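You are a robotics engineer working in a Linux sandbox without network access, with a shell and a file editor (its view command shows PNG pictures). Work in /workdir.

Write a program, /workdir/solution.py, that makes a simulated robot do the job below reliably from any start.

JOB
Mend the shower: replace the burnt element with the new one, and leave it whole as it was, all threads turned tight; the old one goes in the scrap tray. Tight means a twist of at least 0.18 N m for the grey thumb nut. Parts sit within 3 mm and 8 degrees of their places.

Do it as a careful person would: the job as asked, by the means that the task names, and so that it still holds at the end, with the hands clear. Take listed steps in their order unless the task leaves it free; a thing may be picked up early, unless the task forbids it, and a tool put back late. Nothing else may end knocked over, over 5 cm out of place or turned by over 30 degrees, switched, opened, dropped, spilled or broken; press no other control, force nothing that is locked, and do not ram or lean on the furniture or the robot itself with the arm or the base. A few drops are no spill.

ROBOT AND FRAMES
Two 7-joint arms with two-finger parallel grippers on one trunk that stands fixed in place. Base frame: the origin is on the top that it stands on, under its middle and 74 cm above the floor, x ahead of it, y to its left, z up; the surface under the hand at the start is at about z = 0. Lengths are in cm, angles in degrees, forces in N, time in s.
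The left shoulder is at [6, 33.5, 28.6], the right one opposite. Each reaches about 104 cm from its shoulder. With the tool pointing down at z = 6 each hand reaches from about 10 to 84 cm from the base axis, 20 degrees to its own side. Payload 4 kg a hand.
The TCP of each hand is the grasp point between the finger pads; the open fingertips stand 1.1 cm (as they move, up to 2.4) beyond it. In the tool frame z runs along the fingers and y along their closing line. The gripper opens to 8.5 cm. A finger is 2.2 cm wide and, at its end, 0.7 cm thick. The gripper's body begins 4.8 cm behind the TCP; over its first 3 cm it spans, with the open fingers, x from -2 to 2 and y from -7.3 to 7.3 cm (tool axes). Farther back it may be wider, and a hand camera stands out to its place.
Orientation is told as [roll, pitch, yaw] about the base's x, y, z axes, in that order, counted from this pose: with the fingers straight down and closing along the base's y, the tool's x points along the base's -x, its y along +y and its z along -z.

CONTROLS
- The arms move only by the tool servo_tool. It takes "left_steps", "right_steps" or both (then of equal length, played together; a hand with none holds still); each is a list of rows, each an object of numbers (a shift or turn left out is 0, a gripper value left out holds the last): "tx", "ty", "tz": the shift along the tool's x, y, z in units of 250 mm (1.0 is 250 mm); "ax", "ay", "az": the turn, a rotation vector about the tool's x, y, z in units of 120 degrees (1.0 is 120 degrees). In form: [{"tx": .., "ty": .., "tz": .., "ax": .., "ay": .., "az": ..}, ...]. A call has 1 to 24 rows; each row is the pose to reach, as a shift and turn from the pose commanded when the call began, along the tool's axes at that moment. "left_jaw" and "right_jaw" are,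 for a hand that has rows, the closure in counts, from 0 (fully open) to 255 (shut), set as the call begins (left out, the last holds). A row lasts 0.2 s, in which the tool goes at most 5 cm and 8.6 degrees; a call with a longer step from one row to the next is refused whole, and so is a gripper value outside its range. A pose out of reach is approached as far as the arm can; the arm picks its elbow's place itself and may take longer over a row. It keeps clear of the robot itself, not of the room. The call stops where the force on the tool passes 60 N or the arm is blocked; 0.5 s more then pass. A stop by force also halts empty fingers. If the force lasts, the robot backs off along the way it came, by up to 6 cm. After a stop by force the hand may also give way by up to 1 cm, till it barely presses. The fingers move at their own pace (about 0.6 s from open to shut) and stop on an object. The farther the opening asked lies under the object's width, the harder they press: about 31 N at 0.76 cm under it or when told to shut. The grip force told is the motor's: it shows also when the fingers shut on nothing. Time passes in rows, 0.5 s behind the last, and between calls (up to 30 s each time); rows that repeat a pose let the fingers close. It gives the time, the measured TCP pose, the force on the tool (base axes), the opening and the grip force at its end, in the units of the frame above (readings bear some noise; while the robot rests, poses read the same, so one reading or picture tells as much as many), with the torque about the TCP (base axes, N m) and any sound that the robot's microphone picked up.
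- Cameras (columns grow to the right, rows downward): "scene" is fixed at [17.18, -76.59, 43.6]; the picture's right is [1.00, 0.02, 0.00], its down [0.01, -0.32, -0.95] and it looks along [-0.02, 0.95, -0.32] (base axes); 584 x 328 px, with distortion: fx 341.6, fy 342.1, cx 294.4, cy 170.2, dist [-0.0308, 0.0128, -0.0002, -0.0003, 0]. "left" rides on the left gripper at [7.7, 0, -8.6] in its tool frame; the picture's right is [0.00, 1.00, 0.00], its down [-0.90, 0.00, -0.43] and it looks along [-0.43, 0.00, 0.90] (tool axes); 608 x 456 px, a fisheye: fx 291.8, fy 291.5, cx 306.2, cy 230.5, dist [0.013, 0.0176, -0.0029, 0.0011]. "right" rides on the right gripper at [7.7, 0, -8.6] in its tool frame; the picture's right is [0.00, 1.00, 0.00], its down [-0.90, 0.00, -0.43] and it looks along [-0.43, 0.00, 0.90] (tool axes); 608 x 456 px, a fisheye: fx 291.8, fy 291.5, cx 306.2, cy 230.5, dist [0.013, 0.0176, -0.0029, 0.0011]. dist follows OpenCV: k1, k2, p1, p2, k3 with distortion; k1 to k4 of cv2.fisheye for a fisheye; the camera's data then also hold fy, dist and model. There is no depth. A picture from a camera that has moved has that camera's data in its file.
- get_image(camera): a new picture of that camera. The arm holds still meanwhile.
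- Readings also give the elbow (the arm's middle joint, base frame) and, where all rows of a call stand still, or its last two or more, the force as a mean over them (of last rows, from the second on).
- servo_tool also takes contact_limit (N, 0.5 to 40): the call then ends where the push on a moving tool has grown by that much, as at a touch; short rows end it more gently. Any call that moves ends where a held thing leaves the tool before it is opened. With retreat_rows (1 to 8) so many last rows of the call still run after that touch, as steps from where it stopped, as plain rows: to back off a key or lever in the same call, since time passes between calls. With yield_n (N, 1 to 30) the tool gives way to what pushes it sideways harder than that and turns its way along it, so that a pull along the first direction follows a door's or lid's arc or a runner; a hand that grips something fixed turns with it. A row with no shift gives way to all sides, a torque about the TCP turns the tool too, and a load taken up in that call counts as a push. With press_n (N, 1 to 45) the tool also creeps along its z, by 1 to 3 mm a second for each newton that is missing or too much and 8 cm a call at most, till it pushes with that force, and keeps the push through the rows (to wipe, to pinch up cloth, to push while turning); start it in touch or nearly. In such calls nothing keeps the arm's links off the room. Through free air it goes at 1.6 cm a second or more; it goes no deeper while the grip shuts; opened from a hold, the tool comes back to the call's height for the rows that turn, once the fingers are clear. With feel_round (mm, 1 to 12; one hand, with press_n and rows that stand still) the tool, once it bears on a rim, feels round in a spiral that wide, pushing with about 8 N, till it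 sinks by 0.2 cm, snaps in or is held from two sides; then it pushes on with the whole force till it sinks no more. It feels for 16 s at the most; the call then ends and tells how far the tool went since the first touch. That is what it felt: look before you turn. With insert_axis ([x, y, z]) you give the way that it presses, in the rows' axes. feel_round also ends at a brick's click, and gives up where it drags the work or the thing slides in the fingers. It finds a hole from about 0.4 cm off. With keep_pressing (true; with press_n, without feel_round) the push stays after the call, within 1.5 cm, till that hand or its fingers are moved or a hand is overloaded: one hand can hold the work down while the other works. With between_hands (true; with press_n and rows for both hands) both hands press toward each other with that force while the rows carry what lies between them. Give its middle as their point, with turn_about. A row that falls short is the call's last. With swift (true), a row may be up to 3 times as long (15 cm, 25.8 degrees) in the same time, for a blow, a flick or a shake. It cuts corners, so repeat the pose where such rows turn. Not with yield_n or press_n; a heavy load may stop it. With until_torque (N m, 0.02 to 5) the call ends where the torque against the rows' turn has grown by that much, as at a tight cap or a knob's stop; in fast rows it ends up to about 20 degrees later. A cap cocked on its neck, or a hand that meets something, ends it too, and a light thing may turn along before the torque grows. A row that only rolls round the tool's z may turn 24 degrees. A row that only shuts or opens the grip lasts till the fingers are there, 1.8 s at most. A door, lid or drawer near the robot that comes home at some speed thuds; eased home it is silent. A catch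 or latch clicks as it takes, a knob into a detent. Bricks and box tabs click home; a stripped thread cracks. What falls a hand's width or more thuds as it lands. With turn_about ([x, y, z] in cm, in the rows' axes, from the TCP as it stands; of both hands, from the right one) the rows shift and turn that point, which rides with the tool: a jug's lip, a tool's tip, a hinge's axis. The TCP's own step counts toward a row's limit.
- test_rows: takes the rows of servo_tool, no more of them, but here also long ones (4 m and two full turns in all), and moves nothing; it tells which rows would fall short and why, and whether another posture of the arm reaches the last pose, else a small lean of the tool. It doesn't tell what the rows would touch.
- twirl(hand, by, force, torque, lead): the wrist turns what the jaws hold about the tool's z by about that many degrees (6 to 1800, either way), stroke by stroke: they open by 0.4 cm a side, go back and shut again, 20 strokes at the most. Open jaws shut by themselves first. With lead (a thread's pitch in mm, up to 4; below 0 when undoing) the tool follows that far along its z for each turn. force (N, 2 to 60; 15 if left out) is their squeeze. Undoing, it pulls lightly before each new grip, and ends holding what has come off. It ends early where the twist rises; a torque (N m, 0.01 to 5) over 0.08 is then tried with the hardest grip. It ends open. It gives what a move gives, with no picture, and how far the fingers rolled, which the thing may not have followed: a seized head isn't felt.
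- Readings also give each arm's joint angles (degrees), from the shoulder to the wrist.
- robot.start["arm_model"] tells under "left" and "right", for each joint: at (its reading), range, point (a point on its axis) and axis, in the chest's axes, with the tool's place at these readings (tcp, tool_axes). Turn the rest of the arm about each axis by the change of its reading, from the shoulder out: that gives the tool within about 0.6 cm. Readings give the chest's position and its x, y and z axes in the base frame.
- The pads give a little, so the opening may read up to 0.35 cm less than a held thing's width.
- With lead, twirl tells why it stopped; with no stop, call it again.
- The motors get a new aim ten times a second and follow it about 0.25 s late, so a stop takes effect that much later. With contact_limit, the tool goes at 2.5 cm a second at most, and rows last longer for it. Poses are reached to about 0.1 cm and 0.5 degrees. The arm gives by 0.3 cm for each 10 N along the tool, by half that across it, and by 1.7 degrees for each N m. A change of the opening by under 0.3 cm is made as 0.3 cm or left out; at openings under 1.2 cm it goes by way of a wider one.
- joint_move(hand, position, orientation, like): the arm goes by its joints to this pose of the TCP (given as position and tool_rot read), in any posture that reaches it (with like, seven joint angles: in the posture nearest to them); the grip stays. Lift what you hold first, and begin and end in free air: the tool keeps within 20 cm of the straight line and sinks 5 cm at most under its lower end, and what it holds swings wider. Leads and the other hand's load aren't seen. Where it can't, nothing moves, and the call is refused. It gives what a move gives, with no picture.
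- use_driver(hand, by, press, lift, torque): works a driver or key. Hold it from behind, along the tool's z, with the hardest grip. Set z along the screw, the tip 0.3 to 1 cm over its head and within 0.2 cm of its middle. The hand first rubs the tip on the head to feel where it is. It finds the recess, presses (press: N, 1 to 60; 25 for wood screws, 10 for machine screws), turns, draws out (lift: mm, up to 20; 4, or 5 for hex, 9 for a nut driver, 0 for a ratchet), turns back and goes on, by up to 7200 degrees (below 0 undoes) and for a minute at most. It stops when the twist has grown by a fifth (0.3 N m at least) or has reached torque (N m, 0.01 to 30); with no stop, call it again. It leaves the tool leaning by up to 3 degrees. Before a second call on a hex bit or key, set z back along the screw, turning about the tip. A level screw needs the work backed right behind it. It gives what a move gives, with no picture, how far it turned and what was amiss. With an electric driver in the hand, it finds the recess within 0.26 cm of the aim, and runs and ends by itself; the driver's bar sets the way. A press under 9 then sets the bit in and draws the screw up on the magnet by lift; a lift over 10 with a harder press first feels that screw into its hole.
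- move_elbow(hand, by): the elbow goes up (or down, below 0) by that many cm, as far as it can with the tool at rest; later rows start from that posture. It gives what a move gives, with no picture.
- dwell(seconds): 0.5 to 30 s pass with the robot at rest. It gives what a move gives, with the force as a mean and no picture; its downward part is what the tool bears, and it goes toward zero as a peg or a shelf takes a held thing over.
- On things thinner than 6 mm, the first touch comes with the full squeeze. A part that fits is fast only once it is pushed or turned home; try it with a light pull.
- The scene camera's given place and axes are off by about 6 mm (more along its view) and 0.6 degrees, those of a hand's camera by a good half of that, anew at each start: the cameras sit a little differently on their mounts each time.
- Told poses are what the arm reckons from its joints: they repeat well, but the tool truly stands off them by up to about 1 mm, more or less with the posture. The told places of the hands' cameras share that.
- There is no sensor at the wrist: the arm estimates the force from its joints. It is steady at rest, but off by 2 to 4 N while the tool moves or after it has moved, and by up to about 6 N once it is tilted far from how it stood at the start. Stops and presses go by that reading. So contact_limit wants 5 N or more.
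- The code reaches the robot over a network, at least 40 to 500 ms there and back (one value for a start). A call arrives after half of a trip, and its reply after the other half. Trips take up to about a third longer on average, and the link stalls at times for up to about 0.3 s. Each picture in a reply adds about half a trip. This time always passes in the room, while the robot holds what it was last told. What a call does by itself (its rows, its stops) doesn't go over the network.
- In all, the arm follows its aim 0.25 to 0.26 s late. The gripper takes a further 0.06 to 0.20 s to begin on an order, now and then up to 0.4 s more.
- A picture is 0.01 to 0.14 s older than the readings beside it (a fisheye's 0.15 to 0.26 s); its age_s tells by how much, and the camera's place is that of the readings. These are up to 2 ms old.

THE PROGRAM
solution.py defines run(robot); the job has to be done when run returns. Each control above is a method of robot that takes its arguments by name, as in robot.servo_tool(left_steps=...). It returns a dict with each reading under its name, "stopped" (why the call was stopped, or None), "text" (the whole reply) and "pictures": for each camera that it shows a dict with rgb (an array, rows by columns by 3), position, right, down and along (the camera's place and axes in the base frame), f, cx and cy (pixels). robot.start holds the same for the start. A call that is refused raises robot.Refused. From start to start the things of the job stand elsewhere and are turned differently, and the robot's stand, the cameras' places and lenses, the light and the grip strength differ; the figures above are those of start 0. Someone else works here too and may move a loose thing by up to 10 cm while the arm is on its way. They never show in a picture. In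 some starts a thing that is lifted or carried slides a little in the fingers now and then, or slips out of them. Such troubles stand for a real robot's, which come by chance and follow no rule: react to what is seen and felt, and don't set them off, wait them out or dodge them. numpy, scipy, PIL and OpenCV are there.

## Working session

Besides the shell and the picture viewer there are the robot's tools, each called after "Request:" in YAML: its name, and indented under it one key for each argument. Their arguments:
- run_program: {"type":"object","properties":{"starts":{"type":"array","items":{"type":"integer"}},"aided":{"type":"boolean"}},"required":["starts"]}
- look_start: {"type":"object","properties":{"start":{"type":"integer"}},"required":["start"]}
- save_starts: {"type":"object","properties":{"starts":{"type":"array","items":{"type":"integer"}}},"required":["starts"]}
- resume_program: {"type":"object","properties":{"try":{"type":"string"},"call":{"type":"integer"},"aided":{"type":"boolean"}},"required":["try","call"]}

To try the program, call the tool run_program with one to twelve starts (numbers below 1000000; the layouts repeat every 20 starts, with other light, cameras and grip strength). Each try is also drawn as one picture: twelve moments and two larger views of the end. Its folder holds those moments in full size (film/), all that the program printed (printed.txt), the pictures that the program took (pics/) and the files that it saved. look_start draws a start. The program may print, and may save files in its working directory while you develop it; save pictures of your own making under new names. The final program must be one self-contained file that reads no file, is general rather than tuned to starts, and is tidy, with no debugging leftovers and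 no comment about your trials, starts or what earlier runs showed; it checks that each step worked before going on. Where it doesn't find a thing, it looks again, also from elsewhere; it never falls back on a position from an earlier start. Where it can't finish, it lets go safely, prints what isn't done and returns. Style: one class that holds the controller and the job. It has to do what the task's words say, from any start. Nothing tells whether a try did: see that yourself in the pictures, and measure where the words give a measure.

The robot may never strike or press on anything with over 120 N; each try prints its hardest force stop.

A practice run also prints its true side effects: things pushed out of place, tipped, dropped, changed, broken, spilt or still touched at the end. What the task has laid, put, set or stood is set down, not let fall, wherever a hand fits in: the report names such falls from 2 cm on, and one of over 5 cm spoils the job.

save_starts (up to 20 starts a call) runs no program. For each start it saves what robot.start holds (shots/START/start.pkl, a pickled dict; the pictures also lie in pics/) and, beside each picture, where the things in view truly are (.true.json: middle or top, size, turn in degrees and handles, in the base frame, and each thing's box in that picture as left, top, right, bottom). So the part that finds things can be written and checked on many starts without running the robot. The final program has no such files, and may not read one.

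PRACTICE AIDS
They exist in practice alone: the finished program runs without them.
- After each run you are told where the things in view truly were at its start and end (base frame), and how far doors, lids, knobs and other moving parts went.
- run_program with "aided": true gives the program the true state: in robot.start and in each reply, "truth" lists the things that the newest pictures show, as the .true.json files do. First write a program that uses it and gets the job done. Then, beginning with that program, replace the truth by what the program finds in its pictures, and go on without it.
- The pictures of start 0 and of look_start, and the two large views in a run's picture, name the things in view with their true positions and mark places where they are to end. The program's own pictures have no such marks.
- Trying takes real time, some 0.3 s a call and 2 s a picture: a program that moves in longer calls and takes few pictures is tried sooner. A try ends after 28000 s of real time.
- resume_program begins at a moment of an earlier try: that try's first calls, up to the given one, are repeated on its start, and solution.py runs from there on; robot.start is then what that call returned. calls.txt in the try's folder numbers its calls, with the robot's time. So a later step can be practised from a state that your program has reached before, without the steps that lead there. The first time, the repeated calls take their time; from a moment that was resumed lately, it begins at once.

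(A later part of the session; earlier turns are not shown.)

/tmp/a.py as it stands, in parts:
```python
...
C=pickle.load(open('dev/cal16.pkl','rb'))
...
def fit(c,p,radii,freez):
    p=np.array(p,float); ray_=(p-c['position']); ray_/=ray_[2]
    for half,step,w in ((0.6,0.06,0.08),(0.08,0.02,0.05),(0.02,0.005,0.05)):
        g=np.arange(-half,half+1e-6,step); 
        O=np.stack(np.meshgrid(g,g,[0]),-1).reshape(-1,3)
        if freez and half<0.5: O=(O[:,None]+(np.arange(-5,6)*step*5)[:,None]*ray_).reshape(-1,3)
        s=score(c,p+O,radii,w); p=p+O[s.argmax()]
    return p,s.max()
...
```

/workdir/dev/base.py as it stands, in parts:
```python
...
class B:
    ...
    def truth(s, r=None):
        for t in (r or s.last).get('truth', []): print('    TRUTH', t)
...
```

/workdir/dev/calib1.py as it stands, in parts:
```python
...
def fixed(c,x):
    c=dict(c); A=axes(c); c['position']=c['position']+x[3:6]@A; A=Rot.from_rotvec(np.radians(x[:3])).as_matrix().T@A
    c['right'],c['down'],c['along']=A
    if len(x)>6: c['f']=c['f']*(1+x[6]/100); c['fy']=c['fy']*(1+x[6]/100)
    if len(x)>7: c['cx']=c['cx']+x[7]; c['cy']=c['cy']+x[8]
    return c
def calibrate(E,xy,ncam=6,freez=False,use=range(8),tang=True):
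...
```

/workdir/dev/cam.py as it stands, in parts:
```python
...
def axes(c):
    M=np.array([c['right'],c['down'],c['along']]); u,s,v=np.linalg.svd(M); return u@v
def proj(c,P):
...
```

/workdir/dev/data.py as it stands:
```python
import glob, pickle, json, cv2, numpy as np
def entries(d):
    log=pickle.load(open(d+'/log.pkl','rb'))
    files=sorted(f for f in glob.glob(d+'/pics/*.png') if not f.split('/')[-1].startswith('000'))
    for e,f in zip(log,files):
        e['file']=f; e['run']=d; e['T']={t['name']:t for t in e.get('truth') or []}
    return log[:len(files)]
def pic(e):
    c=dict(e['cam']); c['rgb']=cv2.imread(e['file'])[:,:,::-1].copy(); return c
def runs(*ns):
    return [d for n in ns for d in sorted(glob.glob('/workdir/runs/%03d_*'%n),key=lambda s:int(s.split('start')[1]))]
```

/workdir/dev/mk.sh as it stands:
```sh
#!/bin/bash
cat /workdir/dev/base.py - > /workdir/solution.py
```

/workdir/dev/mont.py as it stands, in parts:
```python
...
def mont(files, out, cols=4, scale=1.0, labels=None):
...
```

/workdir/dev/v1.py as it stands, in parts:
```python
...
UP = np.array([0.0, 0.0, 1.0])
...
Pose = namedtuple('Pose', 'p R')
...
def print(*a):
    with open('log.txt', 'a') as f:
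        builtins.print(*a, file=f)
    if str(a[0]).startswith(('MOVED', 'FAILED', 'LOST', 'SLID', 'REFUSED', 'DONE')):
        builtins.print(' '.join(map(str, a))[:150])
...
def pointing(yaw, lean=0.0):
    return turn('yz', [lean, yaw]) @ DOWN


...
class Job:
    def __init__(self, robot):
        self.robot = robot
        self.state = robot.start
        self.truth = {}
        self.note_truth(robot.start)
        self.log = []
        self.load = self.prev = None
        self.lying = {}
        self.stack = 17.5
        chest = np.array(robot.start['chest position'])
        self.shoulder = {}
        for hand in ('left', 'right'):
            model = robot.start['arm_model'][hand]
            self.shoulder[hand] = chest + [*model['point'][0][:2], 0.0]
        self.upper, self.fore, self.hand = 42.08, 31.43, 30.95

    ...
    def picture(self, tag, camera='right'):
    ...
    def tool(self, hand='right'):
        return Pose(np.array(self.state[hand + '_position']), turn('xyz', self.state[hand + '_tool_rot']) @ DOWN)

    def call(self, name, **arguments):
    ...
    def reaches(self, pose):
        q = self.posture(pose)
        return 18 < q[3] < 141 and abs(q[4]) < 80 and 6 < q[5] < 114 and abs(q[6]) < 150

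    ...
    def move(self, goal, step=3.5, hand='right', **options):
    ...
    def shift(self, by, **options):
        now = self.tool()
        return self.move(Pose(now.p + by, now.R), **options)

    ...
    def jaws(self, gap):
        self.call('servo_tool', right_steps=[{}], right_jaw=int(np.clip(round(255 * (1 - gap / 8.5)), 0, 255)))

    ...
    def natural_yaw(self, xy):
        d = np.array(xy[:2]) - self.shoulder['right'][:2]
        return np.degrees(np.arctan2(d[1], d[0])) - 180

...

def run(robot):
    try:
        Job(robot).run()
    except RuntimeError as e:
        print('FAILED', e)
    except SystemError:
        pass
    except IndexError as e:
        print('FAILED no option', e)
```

```bash
cd /workdir && cat > /tmp/b.py <<'E'
exec(open('/tmp/a.py').read().split('for name,h')[0])
for name,h,radii in (('grey thumb nut',1.9,[1.415]),('new element',4.4,[1.92,0.5]),('blue heating chamber',6.2,[0.88,0.38]),('shower rose',6.3,[0.38,1.55])):
    print(name)
    for d in runs(16):
      E=entries(d); out=[]
      for tag in ('gripped','picked','over rod'):
        e=[e for e in E if e['tag']==tag+' '+name]
        if not e: continue
        e=e[-1]; c=fixed(pic(e),C[d][3:]); c['img']=np.sqrt(c['rgb'].astype(np.float32)); t=e['T'][name]
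        tp=np.array(e['state']['right_position']); Rt=Rot.from_euler('xyz',e['state']['right_tool_rot'],degrees=True).as_matrix()@np.diag([-1,1,-1])
        top=np.array(t['centre'])+[0,0,h/2]
        if tag=='gripped':
            p,s=fit(c,[*top[:2],h],radii,0); hold=Rt.T@(p-tp); t0=Rt.T@(top-tp)
            q,_=fit(c,p,radii,1); q0=Rt.T@(q-tp); out.append('bias %5.2f'%(q0-hold)[2]); continue
        p,s=fit(c,tp+Rt@hold,radii,0); q,_=fit(c,tp+Rt@hold,radii,1)
        out.append('%s true %s fix %s free %s'%(tag,(Rt.T@(top-tp)-t0).round(1)+0,(Rt.T@(p-tp)-hold).round(2)[:2]+0,(Rt.T@(q-tp)-q0).round(2)+0))
      print('  ',d[-2:],' | '.join(out))
E
time python /tmp/b.py
```

```text
grey thumb nut
   t2 bias -0.12 | picked true [0. 0. 0.] fix [ 0.05 -0.01] free [ 0.01 -0.01  0.08] | over rod true [-0.1  0.   0. ] fix [0.03 0.16] free [-0.11  0.15  0.2 ]
   t8 bias  0.00 | picked true [0.  0.  0.1] fix [-0.03  0.01] free [-0.09  0.    0.07]
   16 
   20 bias -0.05 | picked true [0. 0. 0.] fix [ 0.04 -0.01] free [ 0.08  0.   -0.05] | over rod true [0. 0. 0.] fix [-0.08 -0.05] free [-0.11 -0.05  0.05]
   25 bias  0.05 | picked true [0.  0.  0.1] fix [ 0.07 -0.01] free [0.   0.   0.08] | over rod true [0.  0.1 0. ] fix [-0.12  0.02] free [-0.08  0.02 -0.05]
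   26 bias -0.05 | picked true [0. 0. 0.] fix [0.01 0.01] free [0.01 0.02 0.  ] | over rod true [ 0.  -0.1  0. ] fix [0.16 0.  ] free [0.12 0.   0.05]
   29 bias  0.05 | picked true [ 0.  -0.1  0.1] fix [0.01 0.02] free [-0.02  0.04  0.05] | over rod true [ 0.  -0.1  0. ] fix [-0.02  0.08] free [ 0.02  0.08 -0.05]
   30 bias  0.07 | picked true [0.1 0.1 0. ] fix [0.06 0.01] free [0.05 0.   0.  ] | over rod true [-0.1 -0.1  0.1] fix [-0.19 -0.02] free [-0.1  -0.02 -0.1 ]
   34 bias  0.00 | picked true [0.  0.  0.1] fix [0.02 0.04] free [0.02 0.04 0.  ] | over rod true [-0.1  0.   0. ] fix [-0.1  -0.01] free [-0.08 -0.01 -0.02]
   35 bias -0.13 | picked true [0.1 0.  0. ] fix [0.   0.01] free [0.   0.02 0.  ] | over rod true [ 0.   0.1 -0.3] fix [-0.23  0.07] free [ 0.02  0.08 -0.23]
   39 bias -0.05 | picked true [ 0.  -0.1  0.1] fix [-0.04 -0.07] free [-0.02 -0.06 -0.02] | over rod true [ 0.1 -0.1  0. ] fix [-0.14 -0.06] free [-0.09 -0.06 -0.05]
   41 bias -0.10 | picked true [0.  0.  0.1] fix [-0.02 -0.03] free [ 0.   -0.05  0.  ] | over rod true [ 0.  -0.1  0. ] fix [ 0.16 -0.07] free [ 0.15 -0.09  0.05]
new element
   t2 bias -0.03 | picked true [-0.1  0.   0.1] fix [0.02 0.01] free [-0.06  0.01  0.1 ] | over rod true [0.  0.1 0. ] fix [0.01 0.11] free [-0.16  0.12  0.2 ]
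   t8 bias -0.10 | picked true [-0.1  0.   0. ] fix [0.06 0.01] free [-0.03  0.03  0.1 ] | over rod true [-0.1  0.   0.1] fix [ 0.08 -0.07] free [ 0.   -0.05  0.1 ]
   16 bias  0.02
   20 bias -0.10 | picked true [0. 0. 0.] fix [ 0.04 -0.02] free [-0.22  0.    0.4 ] | over rod true [0. 0. 0.] fix [0. 0.] free [-0.01  0.02  0.  ]
   25 bias  0.35 | picked true [0. 0. 0.] fix [0. 0.] free [-0.01  0.01  0.  ] | over rod true [ 0.   0.  -0.1] fix [-0.04 -0.1 ] free [ 0.22 -0.13 -0.4 ]
   26 bias -0.15 | picked true [0. 0. 0.] fix [ 0.05 -0.04] free [-0.06 -0.01  0.12] | over rod true [ 0.   0.  -0.1] fix [0.03 0.04] free [-0.06  0.06  0.1 ]
   29 bias -0.26 | picked true [0.  0.1 0. ] fix [-0.03 -0.03] free [-0.16 -0.02  0.14] | over rod true [-0.1  0.1  0. ] fix [-0.05 -0.13] free [-0.18 -0.14  0.14]
   30 bias  0.30 | picked true [0. 0. 0.] fix [-0.05  0.02] free [ 0.    0.01 -0.05] | over rod true [-0.1  0.  -0.1] fix [-0.1  -0.01] free [-0.1   0.01  0.  ]
   34 bias  0.33 | picked true [0.  0.  0.1] fix [ 0.06 -0.08] free [ 0.01 -0.01  0.07] | over rod true [0. 0. 0.] fix [ 0.05 -0.04] free [-0.04  0.    0.05]
   35 bias -0.22 | picked true [0. 0. 0.] fix [ 0.06 -0.03] free [-0.02 -0.03  0.07] | over rod true [0. 0. 0.] fix [-0.1   0.02] free [-0.25  0.03  0.15]
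   39 bias  0.32 | picked true [0. 0. 0.] fix [ 0.07 -0.04] free [ 0.01 -0.01  0.08] | over rod true [0.  0.1 0. ] fix [ 0.09 -0.01] free [ 0.33 -0.01 -0.32]
   41 bias -0.05 | picked true [0. 0. 0.] fix [0.04 0.  ] free [-0.01  0.    0.05] | over rod true [ 0.  -0.1 -0.1] fix [-0.04  0.08] free [-0.04  0.09  0.  ]
blue heating chamber
   t2 bias -0.18 | picked true [0. 0. 0.] fix [-0.04  0.  ] free [-0.03  0.   -0.02] | over rod true [0. 0. 0.] fix [0.05 0.08] free [0.01 0.08 0.05]
   t8 bias -0.05 | picked true [0.1 0.  0. ] fix [0.03 0.  ] free [-0.02  0.    0.05] | over rod true [ 0.1  0.  -0.1] fix [-0.03 -0.01] free [-0.01 -0.01 -0.03]
   16 
   20 bias -0.10 | picked true [0. 0. 0.] fix [0.05 0.  ] free [0.02 0.   0.03] | over rod true [0. 0. 0.] fix [-0.09  0.05] free [-0.04  0.05 -0.05]
   25 bias -0.07 | picked true [0. 0. 0.] fix [ 0.01 -0.03] free [-0.01 -0.03  0.03] | over rod true [ 0.   0.  -0.3] fix [-0.35  0.08] free [ 0.06  0.07 -0.43]
   26 bias -0.10 | picked true [0. 0. 0.] fix [-0.02  0.02] free [-0.02  0.02  0.  ] | over rod true [-0.1  0.  -0.1] fix [-0.11  0.  ] free [-0.07  0.   -0.05]
   29 bias -0.08 | picked true [ 0.  -0.1  0.1] fix [ 0.06 -0.03] free [-0.01 -0.02  0.07] | over rod true [0. 0. 0.] fix [ 0.04 -0.07] free [ 0.03 -0.06  0.  ]
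   30 bias -0.03 | picked true [0. 0. 0.] fix [0.05 0.01] free [0.   0.01 0.05] | over rod true [ 0.  -0.1  0. ] fix [-0.01 -0.02] free [-0.06 -0.03  0.05]
   34 bias -0.08 | picked true [0.1 0.  0. ] fix [0.06 0.03] free [0.06 0.03 0.  ] | over rod true [0. 0. 0.] fix [0.05 0.1 ] free [0.   0.1  0.05]
   35 bias -0.12 | picked true [0. 0. 0.] fix [ 0.01 -0.01] free [ 0.03 -0.01 -0.02] | over rod true [0.  0.1 0. ] fix [ 0.04 -0.06] free [ 0.1  -0.06 -0.05]
   39 bias -0.05 | picked true [0. 0. 0.] fix [0.06 0.  ] free [-0.02  0.01  0.07] | over rod true [0.1 0.1 0. ] fix [0.04 0.07] free [0.04 0.07 0.  ]
   41 bias -0.07 | picked true [-0.1  0.   0. ] fix [ 0.01 -0.01] free [-0.01 -0.01  0.03] | over rod true [0. 0. 0.] fix [-0.03 -0.11] free [ 0.04 -0.1  -0.07]
shower rose
   t2 bias -0.15 | picked true [ 0.  -0.1  0. ] fix [ 0.   -0.01] free [ 0.02 -0.01 -0.03] | over rod true [0.  0.  0.6] fix [0.46 0.06] free [-0.06  0.09  0.7 ]
   t8 bias -0.15 | picked true [0. 0. 0.] fix [0.02 0.03] free [0.   0.03 0.02] | over rod true [0. 0. 0.] fix [-0.08  0.09] free [ 0.05  0.09 -0.15]
   16 
   20 bias -0.08 | picked true [0. 0. 0.] fix [-0.05 -0.01] free [-0.03 -0.01 -0.02] | over rod true [0. 0. 0.] fix [-0.07  0.05] free [ 0.01  0.05 -0.1 ]
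   25 bias -0.12 | picked true [0.1 0.  0.1] fix [ 0.09 -0.03] free [ 0.04 -0.03  0.08] | over rod true [0.1 0.  0. ] fix [-0.01  0.1 ] free [ 0.01  0.1  -0.02]
   26 bias -0.10 | picked true [0. 0. 0.] fix [ 0.01 -0.03] free [-0.02 -0.02  0.05] | over rod true [0.1 0.  0. ] fix [-0.01 -0.03] free [ 0.05 -0.03 -0.07]
   29 bias -0.12 | picked true [0.1 0.  0.1] fix [0.05 0.04] free [-0.01  0.04  0.07] | over rod true [0.1 0.1 0. ] fix [ 0.03 -0.02] free [ 0.13 -0.03 -0.1 ]
   30 bias -0.15 | picked true [0. 0. 0.] fix [-0.02  0.04] free [-0.04  0.04  0.03] | over rod true [0. 0. 0.] fix [-0.08  0.14] free [-0.06  0.14 -0.03]
   34 bias -0.10 | picked true [ 0.  -0.1  0.1] fix [ 0.01 -0.03] free [-0.03 -0.03  0.05] | over rod true [0.1 0.1 0. ] fix [ 0.   -0.01] free [ 0.04 -0.01 -0.05]
   35 bias -0.17 | picked true [0.  0.  0.1] fix [0.05 0.02] free [0.03 0.02 0.03] | over rod true [0. 0. 0.] fix [ 0.02 -0.02] free [ 0.02 -0.02  0.  ]
   39 bias -0.10 | picked true [0. 0. 0.] fix [ 0.06 -0.03] free [ 0.03 -0.03  0.03] | over rod true [ 0.1 -0.1  0.1] fix [-0.06 -0.03] free [ 0.15 -0.04 -0.25]
   41 bias -0.17 | picked true [0.  0.  0.1] fix [ 0.09 -0.01] free [ 0.01 -0.01  0.1 ] | over rod true [0.1 0.  0.1] fix [ 0.09 -0.08] free [ 0.09 -0.08  0.02]
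real	0m9.207s
user	0m9.074s
sys	0m0.259s
```

```bash
cd /workdir && cat > /tmp/b.py <<'E'
exec(open('/tmp/a.py').read().split('for name,h')[0])
for d in runs(16)[:1]+runs(16)[7:8]:
  for e in entries(d):
    if e['camera']!='right': continue
    c=e['cam']; tp=np.array(e['state']['right_position']); Rt=Rot.from_euler('xyz',e['state']['right_tool_rot'],degrees=True).as_matrix()@np.diag([-1,1,-1])
    A=axes(c)@Rt
    A0=np.array([[0,1,0],[-0.9026,0,-0.4305],[-0.4305,0,0.9026]])
    print(e['tag'].ljust(38),(Rt.T@(c['position']-tp)).round(2),Rot.from_matrix(A0.T@A).as_rotvec(degrees=True).round(2),tp)
E
time python /tmp/b.py | awk 'NR<=62 || NR%3==0'
```

```text
survey                                 [ 7.6   0.1  -8.57] [-0.11 -0.09  0.08] [24.01 -2.04 40.04]
survey                                 [ 7.73 -0.09 -8.6 ] [0.15 0.01 0.09] [ 32.04 -29.99  40.05]
survey                                 [ 7.73 -0.   -8.57] [-0.11  0.02  0.09] [27.94 17.96 37.93]
calib                                  [ 7.66  0.12 -8.56] [-0.01 -0.06 -0.06] [26.33  5.67 25.97]
calib                                  [ 7.73  0.09 -8.58] [-0.04 -0.05  0.21] [20.02 -1.21 26.  ]
calib                                  [ 7.75 -0.04 -8.57] [-0.07  0.05  0.26] [18.87 -1.43 27.1 ]
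calib                                  [ 7.7  -0.07 -8.56] [0.08 0.02 0.16] [18.21 -0.5  25.98]
calib                                  [ 7.64 -0.05 -8.58] [-0.01  0.01  0.24] [19.7   7.38 22.97]
calib                                  [ 7.71 -0.07 -8.57] [-0.01  0.   -0.04] [22.31  5.08 25.12]
calib                                  [ 7.78 -0.06 -8.57] [-0.07  0.09  0.09] [18.68 -1.98 25.7 ]
calib                                  [ 7.76 -0.04 -8.58] [ 0.04 -0.14  0.06] [21.44  5.   21.02]
on rod grey thumb nut                  [ 7.68 -0.05 -8.46] [ 0.03 -0.05  0.01] [21.56  5.04 24.06]
at nut                                 [ 7.7  -0.1  -8.63] [-0.02  0.05  0.07] [21.53  4.97 18.17]
gripped on rod grey thumb nut          [ 7.6  -0.03 -8.59] [-0.02 -0.03  0.05] [21.48  4.97 19.46]
lifted grey thumb nut                  [ 7.65  0.11 -8.56] [-0.01 -0.12  0.  ] [21.44  4.88 21.37]
over table grey thumb nut              [ 7.75 -0.05 -8.62] [0.   0.1  0.03] [ 38.94 -23.57   6.55]
parked grey thumb nut                  [ 7.76 -0.04 -8.52] [0.04 0.07 0.09] [ 39.04 -23.46  11.6 ]
on rod shower rose                     [ 7.76 -0.02 -8.61] [-0.04 -0.06  0.1 ] [21.52  5.   23.94]
gripped on rod shower rose             [ 7.77 -0.01 -8.57] [-0.02  0.06  0.05] [21.5   5.05 16.78]
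lifted shower rose                     [ 7.77 -0.05 -8.5 ] [-0.05  0.05  0.13] [21.52  5.   25.83]
over table shower rose                 [ 7.73 -0.06 -8.62] [0.05 0.11 0.1 ] [ 54.1  -23.45  11.46]
parked shower rose                     [ 7.76 -0.07 -8.5 ] [0.05 0.07 0.07] [ 53.98 -23.51  16.61]
on rod blue heating chamber            [ 7.78 -0.01 -8.62] [-0.01 -0.02  0.04] [21.44  4.98 23.98]
gripped on rod blue heating chamber    [ 7.76 -0.01 -8.55] [-0.08  0.03  0.06] [21.5   4.97 12.61]
lifted blue heating chamber            [ 7.78 -0.03 -8.54] [0.01 0.12 0.05] [21.56  4.96 23.52]
over table blue heating chamber        [ 7.75 -0.07 -8.61] [0.04 0.04 0.05] [ 38.91 -35.39   9.19]
parked blue heating chamber            [ 7.68 -0.09 -8.47] [0.02 0.16 0.04] [ 39.04 -35.46  14.28]
on rod burnt element                   [ 7.73 -0.01 -8.59] [-0.02 -0.05  0.08] [21.57  4.95 24.01]
gripped on rod burnt element           [ 7.78 -0.04 -8.56] [0.02 0.08 0.14] [21.51  4.96 12.64]
lifted burnt element                   [ 7.79 -0.03 -8.59] [ 0.   -0.02  0.13] [21.47  5.03 23.14]
over tray burnt element                [ 7.63 -0.1  -8.6 ] [0.12 0.01 0.1 ] [ 25.19 -13.76  15.27]
scrapped                               [ 7.68 -0.11 -8.5 ] [0.15 0.15 0.11] [ 25.11 -13.73  17.27]
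bare seat                              [ 7.75  0.06 -8.56] [-0.07  0.02 -0.06] [21.36  4.98 23.94]
hover new element                      [ 7.75 -0.04 -8.59] [-0.04  0.05  0.11] [23.38 24.63 16.75]
near new element                       [ 7.84  0.05 -8.56] [-0.06  0.03  0.06] [23.36 24.53  8.85]
gripped new element                    [ 7.78 -0.01 -8.6 ] [-0.03  0.01  0.04] [23.45 24.65  4.74]
picked new element                     [ 7.76 -0.04 -8.52] [-0.03  0.03  0.07] [23.47 24.66 12.82]
over rod new element                   [ 7.71  0.07 -8.6 ] [ 0.01 -0.03  0.04] [21.49  5.16 23.55]
seated new element                     [ 7.73  0.05 -8.54] [-0.05 -0.06  0.07] [21.44  5.07 12.57]
fitted new element                     [ 7.78  0.06 -8.53] [-0.07  0.14  0.07] [21.52  5.02 23.97]
hover blue heating chamber             [ 7.7  -0.06 -8.6 ] [ 0.08 -0.03  0.01] [ 39.05 -35.39  17.11]
near blue heating chamber              [ 7.71 -0.04 -8.56] [-0.    0.06  0.1 ] [ 39.05 -35.41   9.25]
gripped blue heating chamber           [ 7.72 -0.09 -8.58] [-0.   -0.02  0.09] [ 38.98 -35.44   5.21]
picked blue heating chamber            [ 7.7  -0.11 -8.61] [ 0.05 -0.02  0.17] [ 38.98 -35.41  13.18]
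over rod blue heating chamber          [ 7.78 -0.01 -8.57] [0.05 0.03 0.1 ] [21.49  4.96 24.01]
seated blue heating chamber            [ 7.79  0.   -8.58] [0.   0.04 0.11] [21.52  4.97 12.6 ]
fitted blue heating chamber            [ 7.8  -0.01 -8.54] [-0.05  0.05  0.14] [21.56  4.98 24.04]
hover shower rose                      [ 7.7  -0.12 -8.64] [ 0.05 -0.01  0.13] [ 53.97 -23.52  19.34]
near shower rose                       [ 7.71 -0.07 -8.6 ] [-0.    0.    0.12] [ 54.09 -23.51  11.56]
gripped shower rose                    [ 7.72 -0.07 -8.57] [-0.01  0.01  0.13] [ 53.99 -23.49   7.46]
picked shower rose                     [ 7.72 -0.1  -8.58] [0.06 0.02 0.13] [ 53.95 -23.56  15.47]
over rod shower rose                   [ 7.78  0.02 -8.61] [-0.06  0.05  0.09] [21.46  4.92 26.18]
seated shower rose                     [ 7.79  0.01 -8.57] [-0.02  0.04  0.07] [21.46  5.04 17.37]
fitted shower rose                     [ 7.79 -0.02 -8.48] [-0.02  0.14  0.07] [21.53  4.95 24.04]
hover grey thumb nut                   [ 7.71 -0.08 -8.64] [-0.01 -0.16  0.12] [ 39.07 -23.45  14.53]
near grey thumb nut                    [ 7.71 -0.06 -8.55] [0.05 0.05 0.1 ] [ 38.99 -23.47   6.64]
gripped grey thumb nut                 [ 7.7  -0.08 -8.58] [0.09 0.09 0.13] [ 38.98 -23.54   2.61]
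picked grey thumb nut                  [ 7.73 -0.07 -8.54] [0.06 0.09 0.03] [ 39.   -23.5   10.64]
over rod grey thumb nut                [ 7.68  0.1  -8.56] [-0.03 -0.06  0.09] [21.65  4.98 21.42]
nut started                            [ 7.68  0.08 -8.57] [-0.09 -0.09  0.04] [21.58  4.96 18.96]
survey                                 [ 7.59  0.   -8.57] [0.02 0.02 0.04] [23.99 -1.98 39.99]
survey                                 [ 7.76 -0.03 -8.55] [-0.   -0.02  0.26] [ 31.97 -30.02  40.1 ]
survey                                 [ 7.81  0.05 -8.68] [-0.14 -0.21 -0.01] [28.02 17.96 37.69]
calib                                  [ 7.72  0.1  -8.61] [-0.02 -0.1   0.19] [18.47 -6.35 27.04]
calib                                  [ 7.75  0.01 -8.6 ] [-0.06 -0.16 -0.01] [22.35  0.   25.21]
on rod grey thumb nut                  [ 7.68 -0.03 -8.55] [-0.05 -0.09  0.15] [21.52  0.04 24.03]
lifted grey thumb nut                  [ 7.6   0.03 -8.57] [0.04 0.1  0.  ] [21.37 -0.04 21.85]
on rod shower rose                     [ 7.75 -0.02 -8.57] [0.02 0.1  0.08] [21.66 -0.08 23.93]
over table shower rose                 [ 7.77 -0.05 -8.6 ] [-0.01 -0.03  0.1 ] [ 38.84 -41.32  11.51]
gripped on rod blue heating chamber    [ 7.7   0.06 -8.58] [ 0.02 -0.13  0.04] [21.47  0.05 12.65]
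parked blue heating chamber            [ 7.72  0.09 -8.55] [ 0.04 -0.05  0.11] [25.42 27.5  14.26]
lifted burnt element                   [ 7.67  0.06 -8.52] [ 0.02 -0.01  0.13] [21.45  0.06 23.11]
bare seat                              [ 7.68  0.14 -8.61] [-0.01 -0.19 -0.04] [21.42  0.04 24.  ]
gripped new element                    [ 7.71  0.05 -8.57] [ 0.08 -0.09  0.02] [23.5  16.26  4.84]
seated new element                     [ 7.65  0.06 -8.59] [ 0.05 -0.12  0.07] [21.41  0.07 11.99]
near blue heating chamber              [ 7.67  0.05 -8.63] [-0.01 -0.16  0.07] [25.64 27.51  9.17]
over rod blue heating chamber          [ 7.64  0.06 -8.57] [ 0.07 -0.18  0.02] [21.39  0.22 24.06]
hover shower rose                      [ 7.7  -0.08 -8.6 ] [-0.12 -0.16  0.05] [ 38.99 -41.43  19.45]
picked shower rose                     [ 7.74  0.01 -8.56] [-0.12 -0.02  0.09] [ 38.99 -41.4   15.55]
fitted shower rose                     [ 7.73  0.08 -8.5 ] [0.07 0.02 0.03] [21.42  0.06 24.06]
gripped grey thumb nut                 [ 7.7   0.08 -8.58] [-0.01 -0.11  0.02] [36.08 16.75  2.58]
nut started                            [ 7.6   0.05 -8.58] [ 0.07 -0.01  0.09] [21.53 -0.03 18.93]
real	0m0.399s
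user	0m0.542s
sys	0m0.040s
```

```bash
cd /workdir && cat > /tmp/b.py <<'E'
import sys; sys.path.insert(0,'dev')
from calib1 import *
A0=np.array([[0,1,0],[-0.9026,0,-0.4305],[-0.4305,0,0.9026]])
C={}
for d in runs(16):
    E=entries(d); xy=np.array(E[3]['T']['shower rose']['centre'][:2])
    x0,r0=calibrate(E,xy,6,0,tang=False)[:2]
    for e in E[3:11]:
        c=e['cam']; tp=np.array(e['state']['right_position']); Rt=Rot.from_euler('xyz',e['state']['right_tool_rot'],degrees=True).as_matrix()@np.diag([-1,1,-1])
        c['position']=tp+Rt@[7.7,0,-8.6]; c['right'],c['down'],c['along']=A0@Rt.T
    x,r=calibrate(E,xy,6,0,tang=False)[:2]; C[d]=x
    print(d[-2:],xy,'cam told: err',(x0[:2]-xy).round(2),'rms %.3f'%r0,x0[3:].round(2),' tool told: err',(x[:2]-xy).round(2),'rms %.3f'%r,x[3:].round(2))
pickle.dump(C,open('dev/cal16t.pkl','wb'))
E
time python /tmp/b.py; grep -n "hold" runs/016_start2/log.txt | head -40
```

```text
t2 [21.5  5. ] cam told: err [-0.01  0.05] rms 0.016 [-0.08  0.3   0.19 -0.03  0.13 -0.26]  tool told: err [ 0.   -0.04] rms 0.027 [-0.52  0.46  0.05 -0.06 -0.04 -0.23]
t8 [21.5  5. ] cam told: err [ 0.08 -0.04] rms 0.015 [-0.13 -0.15  0.14  0.27  0.12  0.52]  tool told: err [-0.02 -0.06] rms 0.016 [-0.14 -0.09 -0.06  0.27  0.12  0.54]
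16 [21.5  5. ] cam told: err [0.1  0.03] rms 0.016 [-0.15  0.12  0.01  0.26  0.19 -0.15]  tool told: err [-0.02  0.04] rms 0.016 [-0.17  0.33 -0.15  0.2   0.18 -0.13]
20 [21.5 10. ] cam told: err [ 0.04 -0.04] rms 0.022 [-0.22 -0.17 -0.11  0.13  0.12  0.23]  tool told: err [ 0.01 -0.04] rms 0.026 [-0.27 -0.57  0.07  0.27  0.1   0.26]
25 [26.5  0. ] cam told: err [0.1  0.01] rms 0.016 [ 0.11 -0.31 -0.01 -0.09  0.51  0.1 ]  tool told: err [ 0.02 -0.02] rms 0.016 [ 0.04 -0.29 -0.02 -0.08  0.43  0.12]
26 [26.5 -5. ] cam told: err [-0.1  -0.07] rms 0.017 [-0.35  0.12  0.02 -0.04  0.43  0.25]  tool told: err [ 0.01 -0.01] rms 0.018 [-0.26  0.12 -0.17 -0.04  0.46  0.32]
29 [21.5  5. ] cam told: err [-0.01  0.16] rms 0.021 [-0.76 -0.43  0.11 -0.42 -0.24  0.28]  tool told: err [0.04 0.13] rms 0.025 [-0.65 -0.2  -0.15 -0.48 -0.2   0.3 ]
30 [21.5  0. ] cam told: err [0.03 0.06] rms 0.013 [-0.17 -0.22  0.01  0.23 -0.07  0.25]  tool told: err [-0.07  0.03] rms 0.022 [-0.1   0.   -0.03  0.17 -0.05  0.3 ]
34 [26.5 -5. ] cam told: err [ 0.08 -0.03] rms 0.019 [-0.27 -0.34  0.07 -0.22 -0.28  0.59]  tool told: err [ 0.01 -0.03] rms 0.016 [-0.15 -0.14 -0.03 -0.28 -0.23  0.59]
35 [21.5  0. ] cam told: err [-0.02 -0.  ] rms 0.018 [-0.26 -0.42 -0.27  0.74 -0.45  0.1 ]  tool told: err [ 0.04 -0.01] rms 0.026 [-0.38 -0.17  0.09  0.63 -0.5   0.15]
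39 [26.5  0. ] cam told: err [0.12 0.01] rms 0.016 [-0.63 -0.3  -0.01 -0.06 -0.32 -0.18]  tool told: err [0.04 0.09] rms 0.023 [-0.65 -0.22  0.05 -0.08 -0.34 -0.13]
41 [21.5  5. ] cam told: err [-0.12 -0.04] rms 0.019 [-0.29  0.18 -0.08  0.35  0.2  -0.12]  tool told: err [-0.02  0.03] rms 0.024 [-0.24  0.03  0.    0.4   0.21 -0.08]
17:         hold 290.6 grey thumb nut [-0.    0.03  1.61] tilt 0 lean 0.3 yaw 105 gap 3.29 z 19.81
18:         hold 294.8 grey thumb nut [0.07 0.05 1.62] tilt 0 lean 0.3 yaw 106 gap 3.29 z 20.02
19:         hold 298.9 grey thumb nut [ 0.03 -0.03  1.68] tilt 0 lean 0.3 yaw 105 gap 3.29 z 20.18
20:         hold 303.4 grey thumb nut [0.04 0.   1.63] tilt 0 lean 0.5 yaw 105 gap 3.29 z 20.83
21:         hold 307.8 grey thumb nut [0.04 0.02 1.67] tilt 0 lean 0.2 yaw 105 gap 3.29 z 21.37
26:         hold 310.1 grey thumb nut [ 0.04 -0.01  1.64] tilt 0 lean 0.2 yaw 105 gap 3.29 z 31.64
27:         hold 313.3 grey thumb nut [0.04 0.02 1.63] tilt 0 lean 0.1 yaw 105 gap 3.29 z 31.53
28:         hold 316.4 grey thumb nut [ 0.05 -0.03  1.6 ] tilt 0 lean 0.2 yaw 106 gap 3.29 z 31.6
29:         hold 319.1 grey thumb nut [ 0.07 -0.06  1.65] tilt 0 lean 0.3 yaw 105 gap 3.29 z 6.55
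33:         hold 321.1 grey thumb nut [ 0.03 -0.01  1.61] tilt 0 lean 0.4 yaw 106 gap 3.29 z 3.71
34:         hold 323.2 grey thumb nut [ 0.01 -0.02  1.6 ] tilt 0 lean 0.3 yaw 106 gap 3.29 z 2.6
37:         hold 324.4 grey thumb nut [-0.   -0.01  1.59] tilt 0 lean 0.3 yaw 106 gap 5.21 z 2.59
43:         hold 344.5 shower rose [-0.04 -0.06  4.33] tilt 0 lean 0.5 yaw 22 gap 3.15 z 18.83
44:         hold 346.5 shower rose [-0.01 -0.06  4.33] tilt 0 lean 0.5 yaw 22 gap 3.15 z 25.83
49:         hold 349.0 shower rose [-0.08  0.    4.34] tilt 0 lean 0.5 yaw 22 gap 3.15 z 36.44
50:         hold 352.7 shower rose [-0.09  0.01  4.39] tilt 0 lean 0.4 yaw 22 gap 3.15 z 36.29
51:         hold 355.3 shower rose [-0.02 -0.08  4.36] tilt 0 lean 0.5 yaw 22 gap 3.15 z 11.46
55:         hold 357.2 shower rose [-0.06 -0.07  4.4 ] tilt 0 lean 0.8 yaw 22 gap 3.15 z 8.7
56:         hold 359.2 shower rose [ 0.02 -0.05  4.33] tilt 0 lean 0.6 yaw 22 gap 3.15 z 7.53
59:         hold 360.6 shower rose [ 0.01 -0.06  4.32] tilt 0 lean 0.6 yaw 22 gap 4.96 z 7.52
65:         hold 383.9 blue heating chamber [0.01 0.   2.06] tilt 0 lean 0.1 yaw 22 gap 5.36 z 14.56
66:         hold 386.1 blue heating chamber [0.05 0.02 2.12] tilt 0 lean 0.1 yaw 22 gap 5.36 z 23.52
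71:         hold 388.6 blue heating chamber [-0.04  0.01  2.1 ] tilt 0 lean 0.0 yaw 22 gap 5.36 z 34.2
72:         hold 392.2 blue heating chamber [-0.03 -0.03  2.05] tilt 0 lean 0.2 yaw 22 gap 5.36 z 34.05
73:         hold 394.8 blue heating chamber [-0.01  0.01  2.09] tilt 0 lean 0.1 yaw 22 gap 5.36 z 9.19
77:         hold 396.7 blue heating chamber [ 0.03 -0.05  2.15] tilt 0 lean 0.1 yaw 22 gap 5.36 z 6.45
78:         hold 398.9 blue heating chamber [ 0.01 -0.04  2.12] tilt 0 lean 0.1 yaw 22 gap 5.36 z 5.22
81:         hold 400.0 blue heating chamber [ 0.01 -0.04  2.11] tilt 0 lean 0.1 yaw 22 gap 7.24 z 5.21
87:         hold 419.9 burnt element [ 0.   -0.    2.66] tilt 0 lean 0.1 yaw 22 gap 3.76 z 14.66
89:         hold 422.0 burnt element [0.09 0.01 2.64] tilt 0 lean 0.3 yaw 22 gap 3.76 z 23.14
93:         hold 424.3 burnt element [ 0.06 -0.02  2.64] tilt 0 lean 0.2 yaw 22 gap 3.76 z 25.24
94:         hold 428.1 burnt element [0.05 0.01 2.61] tilt 0 lean 0.0 yaw 22 gap 3.76 z 25.21
95:         hold 429.6 burnt element [-0.03 -0.06  2.67] tilt 0 lean 0.1 yaw 22 gap 3.76 z 15.27
99:         hold 432.0 burnt element [ 0.08 -0.01  2.69] tilt 0 lean 0.1 yaw 22 gap 3.76 z 6.49
100:         hold 434.0 burnt element [ 0.03 -0.    2.67] tilt 0 lean 0.1 yaw 22 gap 3.76 z 5.27
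103:         hold 435.2 burnt element [0.03 0.01 2.67] tilt 0 lean 0.1 yaw 22 gap 4.85 z 5.27
111:         hold 457.0 new element [-0.07 -0.05  2.52] tilt 0 lean 0.2 yaw -153 gap 3.8 z 12.82
114:         hold 459.5 new element [-0.08 -0.06  2.6 ] tilt 0 lean 0.2 yaw -153 gap 3.8 z 24.9
115:         hold 461.9 new element [-0.14 -0.01  2.53] tilt 0 lean 0.3 yaw -153 gap 3.8 z 24.63
116:         hold 463.0 new element [-0.09  0.05  2.55] tilt 0 lean 0.5 yaw -153 gap 3.8 z 23.55
real	0m9.877s
user	0m9.802s
sys	0m0.232s
```

```bash
cd /workdir && cat > /tmp/b.py <<'E'
import sys; sys.path.insert(0,'dev')
from calib1 import *; from mont import mont
ims=[];L=[]
for d,name in (('016_start16','new element'),('016_start8','grey thumb nut'),('014_start2','grey thumb nut')):
    try: E=entries('/workdir/runs/'+d)
    except Exception as ex: print(ex); continue
    for e in E[-4:]:
        t=e['T'].get(name); print(d,e['tag'],t)
        c=pic(e)
        if t is None: ims.append(np.zeros((10,10,3),np.uint8)); L.append(''); continue
        u,v=proj(c,t['centre']); im=cv2.getRectSubPix(c['rgb'][:,:,::-1].copy(),(110,110),(float(u),float(v)))
        ims.append(cv2.resize(im,None,fx=4,fy=4,interpolation=cv2.INTER_CUBIC)); L.append(e['tag'])
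mont(ims,'pics/m1.png',4,1.0,L)
E
python /tmp/b.py; tail -5 runs/016_start16/calls.txt | cut -c1-200
```

```text
016_start16 stopped new element {'name': 'new element', 'centre': [28.2, 19.5, 1.9], 'size': [3.8, 3.8, 4.4], 'yaw': 42.0, 'tilt': 90, 'foot_top_z': [-0.2, 4.0]}
016_start16 lost new element {'name': 'new element', 'centre': [28.2, 19.5, 1.9], 'size': [3.8, 3.8, 4.4], 'yaw': 42.0, 'tilt': 90, 'foot_top_z': [-0.2, 4.0]}
016_start16 lost scene {'name': 'new element', 'centre': [28.2, 19.5, 1.9], 'size': [3.8, 3.8, 4.4], 'yaw': 42.0, 'tilt': 90, 'foot_top_z': [-0.2, 4.0]}
016_start16 lost high {'name': 'new element', 'centre': [28.2, 19.5, 1.9], 'size': [3.8, 3.8, 4.4], 'yaw': 42.0, 'tilt': 90, 'foot_top_z': [-0.2, 4.0]}
016_start8 stopped grey thumb nut {'name': 'grey thumb nut', 'centre': [22.2, 16.0, 1.0], 'size': [3.4, 3.4, 1.9], 'yaw': -157.0, 'tilt': 180, 'foot_top_z': [0.0, 1.9]}
016_start8 lost grey thumb nut {'name': 'grey thumb nut', 'centre': [22.2, 16.0, 1.0], 'size': [3.4, 3.4, 1.9], 'yaw': -157.0, 'tilt': 180, 'foot_top_z': [0.0, 1.9]}
016_start8 lost scene {'name': 'grey thumb nut', 'centre': [22.2, 16.0, 1.0], 'size': [3.4, 3.4, 1.9], 'yaw': -157.0, 'tilt': 180, 'foot_top_z': [0.0, 1.9]}
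016_start8 lost high {'name': 'grey thumb nut', 'centre': [22.2, 16.0, 1.0], 'size': [3.4, 3.4, 1.9], 'yaw': -157.0, 'tilt': 180, 'foot_top_z': [0.0, 1.9]}
014_start2 gripped on rod grey thumb nut {'name': 'grey thumb nut', 'centre': [21.6, 5.0, 17.8], 'size': [3.4, 3.4, 1.9], 'yaw': 122.0, 'tilt': 2, 'foot_top_z': [16.7, 18.8]}
014_start2 lifted grey thumb nut {'name': 'grey thumb nut', 'centre': [21.6, 5.0, 19.4], 'size': [3.4, 3.4, 1.9], 'yaw': 122.0, 'tilt': 2, 'foot_top_z': [18.4, 20.5]}
014_start2 over table grey thumb nut {'name': 'grey thumb nut', 'centre': [24.6, -0.5, 29.6], 'size': [3.4, 3.4, 1.9], 'yaw': 138.0, 'tilt': 2, 'foot_top_z': [28.6, 30.6]}
014_start2 parked grey thumb nut {'name': 'grey thumb nut', 'centre': [33.2, -7.0, 1.0], 'size': [3.4, 3.4, 1.9], 'yaw': -175.0, 'tilt': 180, 'foot_top_z': [0.0, 1.9]}
145 484.9 s get_image
146 485.9 s get_image
147 488.0 s servo_tool
148 490.6 s servo_tool
149 491.4 s get_image
```

View /workdir/pics/m1.png

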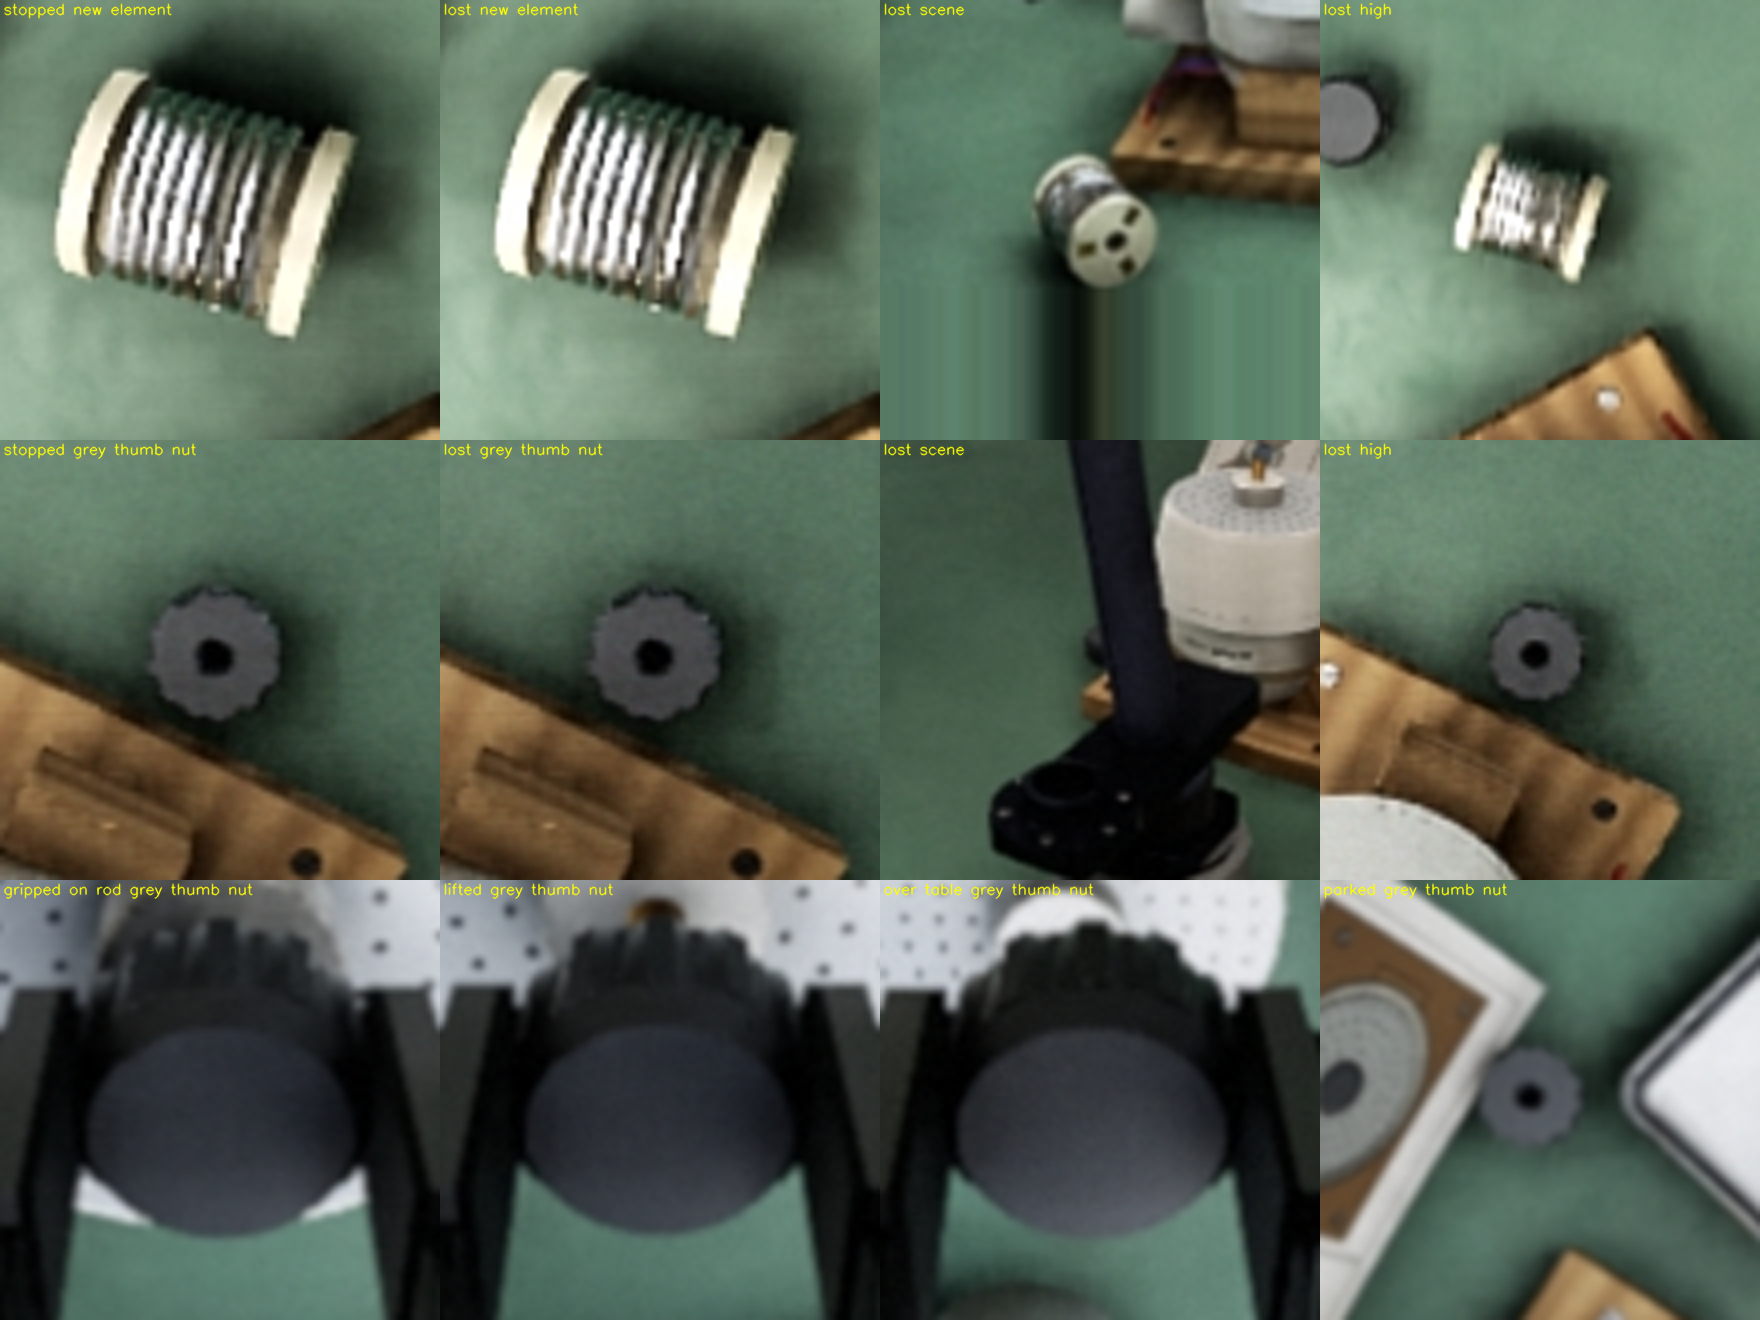

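```bash
cd /workdir && python - <<'E'
s=open('dev/v1.py').read()
s=s[:s.index('def run(robot):\n    try:')]
s=s.replace("        chest = np.array(robot.start['chest position'])","        chest = np.array([0,0,28.6])").replace("""            model = robot.start['arm_model'][hand]
            self.shoulder[hand] = chest + [*model['point'][0][:2], 0.0]""","""            self.shoulder[hand] = chest + [6,33 if hand=='left' else -33,0]""")
s+='''
def run(robot):
    j=Job(robot); j.call('dwell',seconds=0.5); j.rod=np.array([21.5,5.0])
    j.picture('a')
    c=np.array([28.2,19.5,1.9])
    for d in ((-8,9),(8,-9),(9,8),(-9,-8)):
        u=np.array([*d,0.0]); u/=np.linalg.norm(u)
        p=c+u*9+[0,0,21]
        yaw=np.degrees(np.arctan2(u[1],u[0]))+180
        pose=Pose(p,pointing(yaw))
        if not j.reaches(pose): pose=Pose(p,pointing(yaw+40))
        if not j.reaches(pose): pose=Pose(p,pointing(yaw-40))
        j.move(pose); j.picture('end')
    j.move(Pose(np.array([35,-10,32.]),pointing(200))); j.picture('over')
    ch=np.array(j.truth['blue heating chamber']['centre']); print('DONE',ch,j.truth['red sealing ring'])
    R=pointing(j.natural_yaw(ch))
    j.move(Pose(np.array([*ch[:2],20.]),R)); j.jaws(5.8); j.move(Pose(np.array([*ch[:2],7.8]),R),step=1.5); j.picture('at ring')
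    for g in (3.7,3.3,2.8,0):
        j.jaws(g); j.picture('ring %s'%g); print('DONE',g,j.state['right_finger_gap'],j.state['right_finger_force'],j.truth['red sealing ring'])
    j.shift(6*UP); j.picture('lifted'); print('DONE',j.state['right_finger_gap'],j.truth['red sealing ring'])
    j.move(Pose(np.array([ch[0]+7,ch[1]-7,13.8]),R)); j.move(Pose(np.array([ch[0]+7,ch[1]-7,4]),R)); j.shift(-2.5*UP,step=0.3,contact_limit=6); print('DONE',j.tool().p)
    j.jaws(5.8); j.shift(12*UP); j.picture('ring down'); print('DONE',j.truth['red sealing ring'])
    j.move(Pose(np.array([*ch[:2],17.]),R)); j.picture('bare chamber');  print('DONE',j.truth['blue heating chamber'])
'''
open('solution.py','w').write(s)
E
```

```text
(no output)
```

Request:
resume_program:
  try: "016_start16"
  call: 149
  aided: true

```text
start 16: the program ran to its end; ended at 560 s after 36 calls; force stops 0; side effects: none; picture: runs/017_start16/film.png
truly, at the start (base frame, cm): shower rose middle [21.5, 5.0, 12.4], turned -90.0 degrees; new element middle [31.9, 15.9, 2.2], turned 131.0 degrees; grey thumb nut middle [21.5, 5.0, 16.5], turned -90.0 degrees; scrap top [11.4, -17.8, 0.4], turned -98.0 degrees; leaflet middle [59.4, 3.7, 13.3], turned -87.0 degrees
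truly, at the end (base frame, cm): blue heating chamber middle [38.9, -31.1, 3.1], turned -150.0 degrees; red sealing ring middle [46.0, -38.0, 0.5], turned -150.0 degrees; shower rose middle [34.5, -14.5, 3.2], turned -120.0 degrees; new element middle [28.2, 19.5, 1.9], turned 42.0 degrees; grey thumb nut middle [24.1, 25.9, 1.0], turned 0.0 degrees; scrap top [11.4, -17.8, 0.4], turned -98.0 degrees; scrap tray middle [11.4, -17.8, 1.5], turned -98.0 degrees; leaflet middle [59.4, 3.7, 13.3], turned -87.0 degrees
DONE [ 39.  -31.    3.1] {'name': 'red sealing ring', 'centre': [39.0, -31.0, 5.9], 'size': [4.0, 4.0, 1.0], 'yaw': -150.0, 'tilt': 0, 'foot_top_z': [
DONE 3.7 4.01 7.8 {'name': 'red sealing ring', 'centre': [39.0, -31.0, 5.9], 'size': [4.0, 4.0, 1.0], 'yaw': -150.0, 'tilt': 0, 'foot_top_z': [5.4, 6.
DONE 3.3 4.01 21.3 {'name': 'red sealing ring', 'centre': [38.9, -31.1, 5.9], 'size': [4.0, 4.0, 1.0], 'yaw': -150.0, 'tilt': 0, 'foot_top_z': [5.4, 6
DONE 2.8 4.01 34.9 {'name': 'red sealing ring', 'centre': [38.9, -31.1, 5.9], 'size': [4.0, 4.0, 1.0], 'yaw': -150.0, 'tilt': 0, 'foot_top_z': [5.4, 6
DONE 0 4.01 34.9 {'name': 'red sealing ring', 'centre': [38.9, -31.1, 5.9], 'size': [4.0, 4.0, 1.0], 'yaw': -150.0, 'tilt': 0, 'foot_top_z': [5.4, 6.4
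DONE 4.01 {'name': 'red sealing ring', 'centre': [38.9, -31.0, 11.8], 'size': [4.0, 4.0, 1.0], 'yaw': -150.0, 'tilt': 0, 'foot_top_z': [11.3, 12.3]}
DONE [ 46.09 -37.93   2.41]
DONE {'name': 'red sealing ring', 'centre': [46.0, -38.0, 0.5], 'size': [4.0, 4.0, 1.0], 'yaw': -150.0, 'tilt': 0, 'foot_top_z': [0.0, 1.0]}
DONE {'name': 'blue heating chamber', 'centre': [38.9, -31.1, 3.1], 'size': [5.4, 5.3, 6.2], 'yaw': -150.0, 'tilt': 0, 'foot_top_z': [0.0, 6.2]}
```

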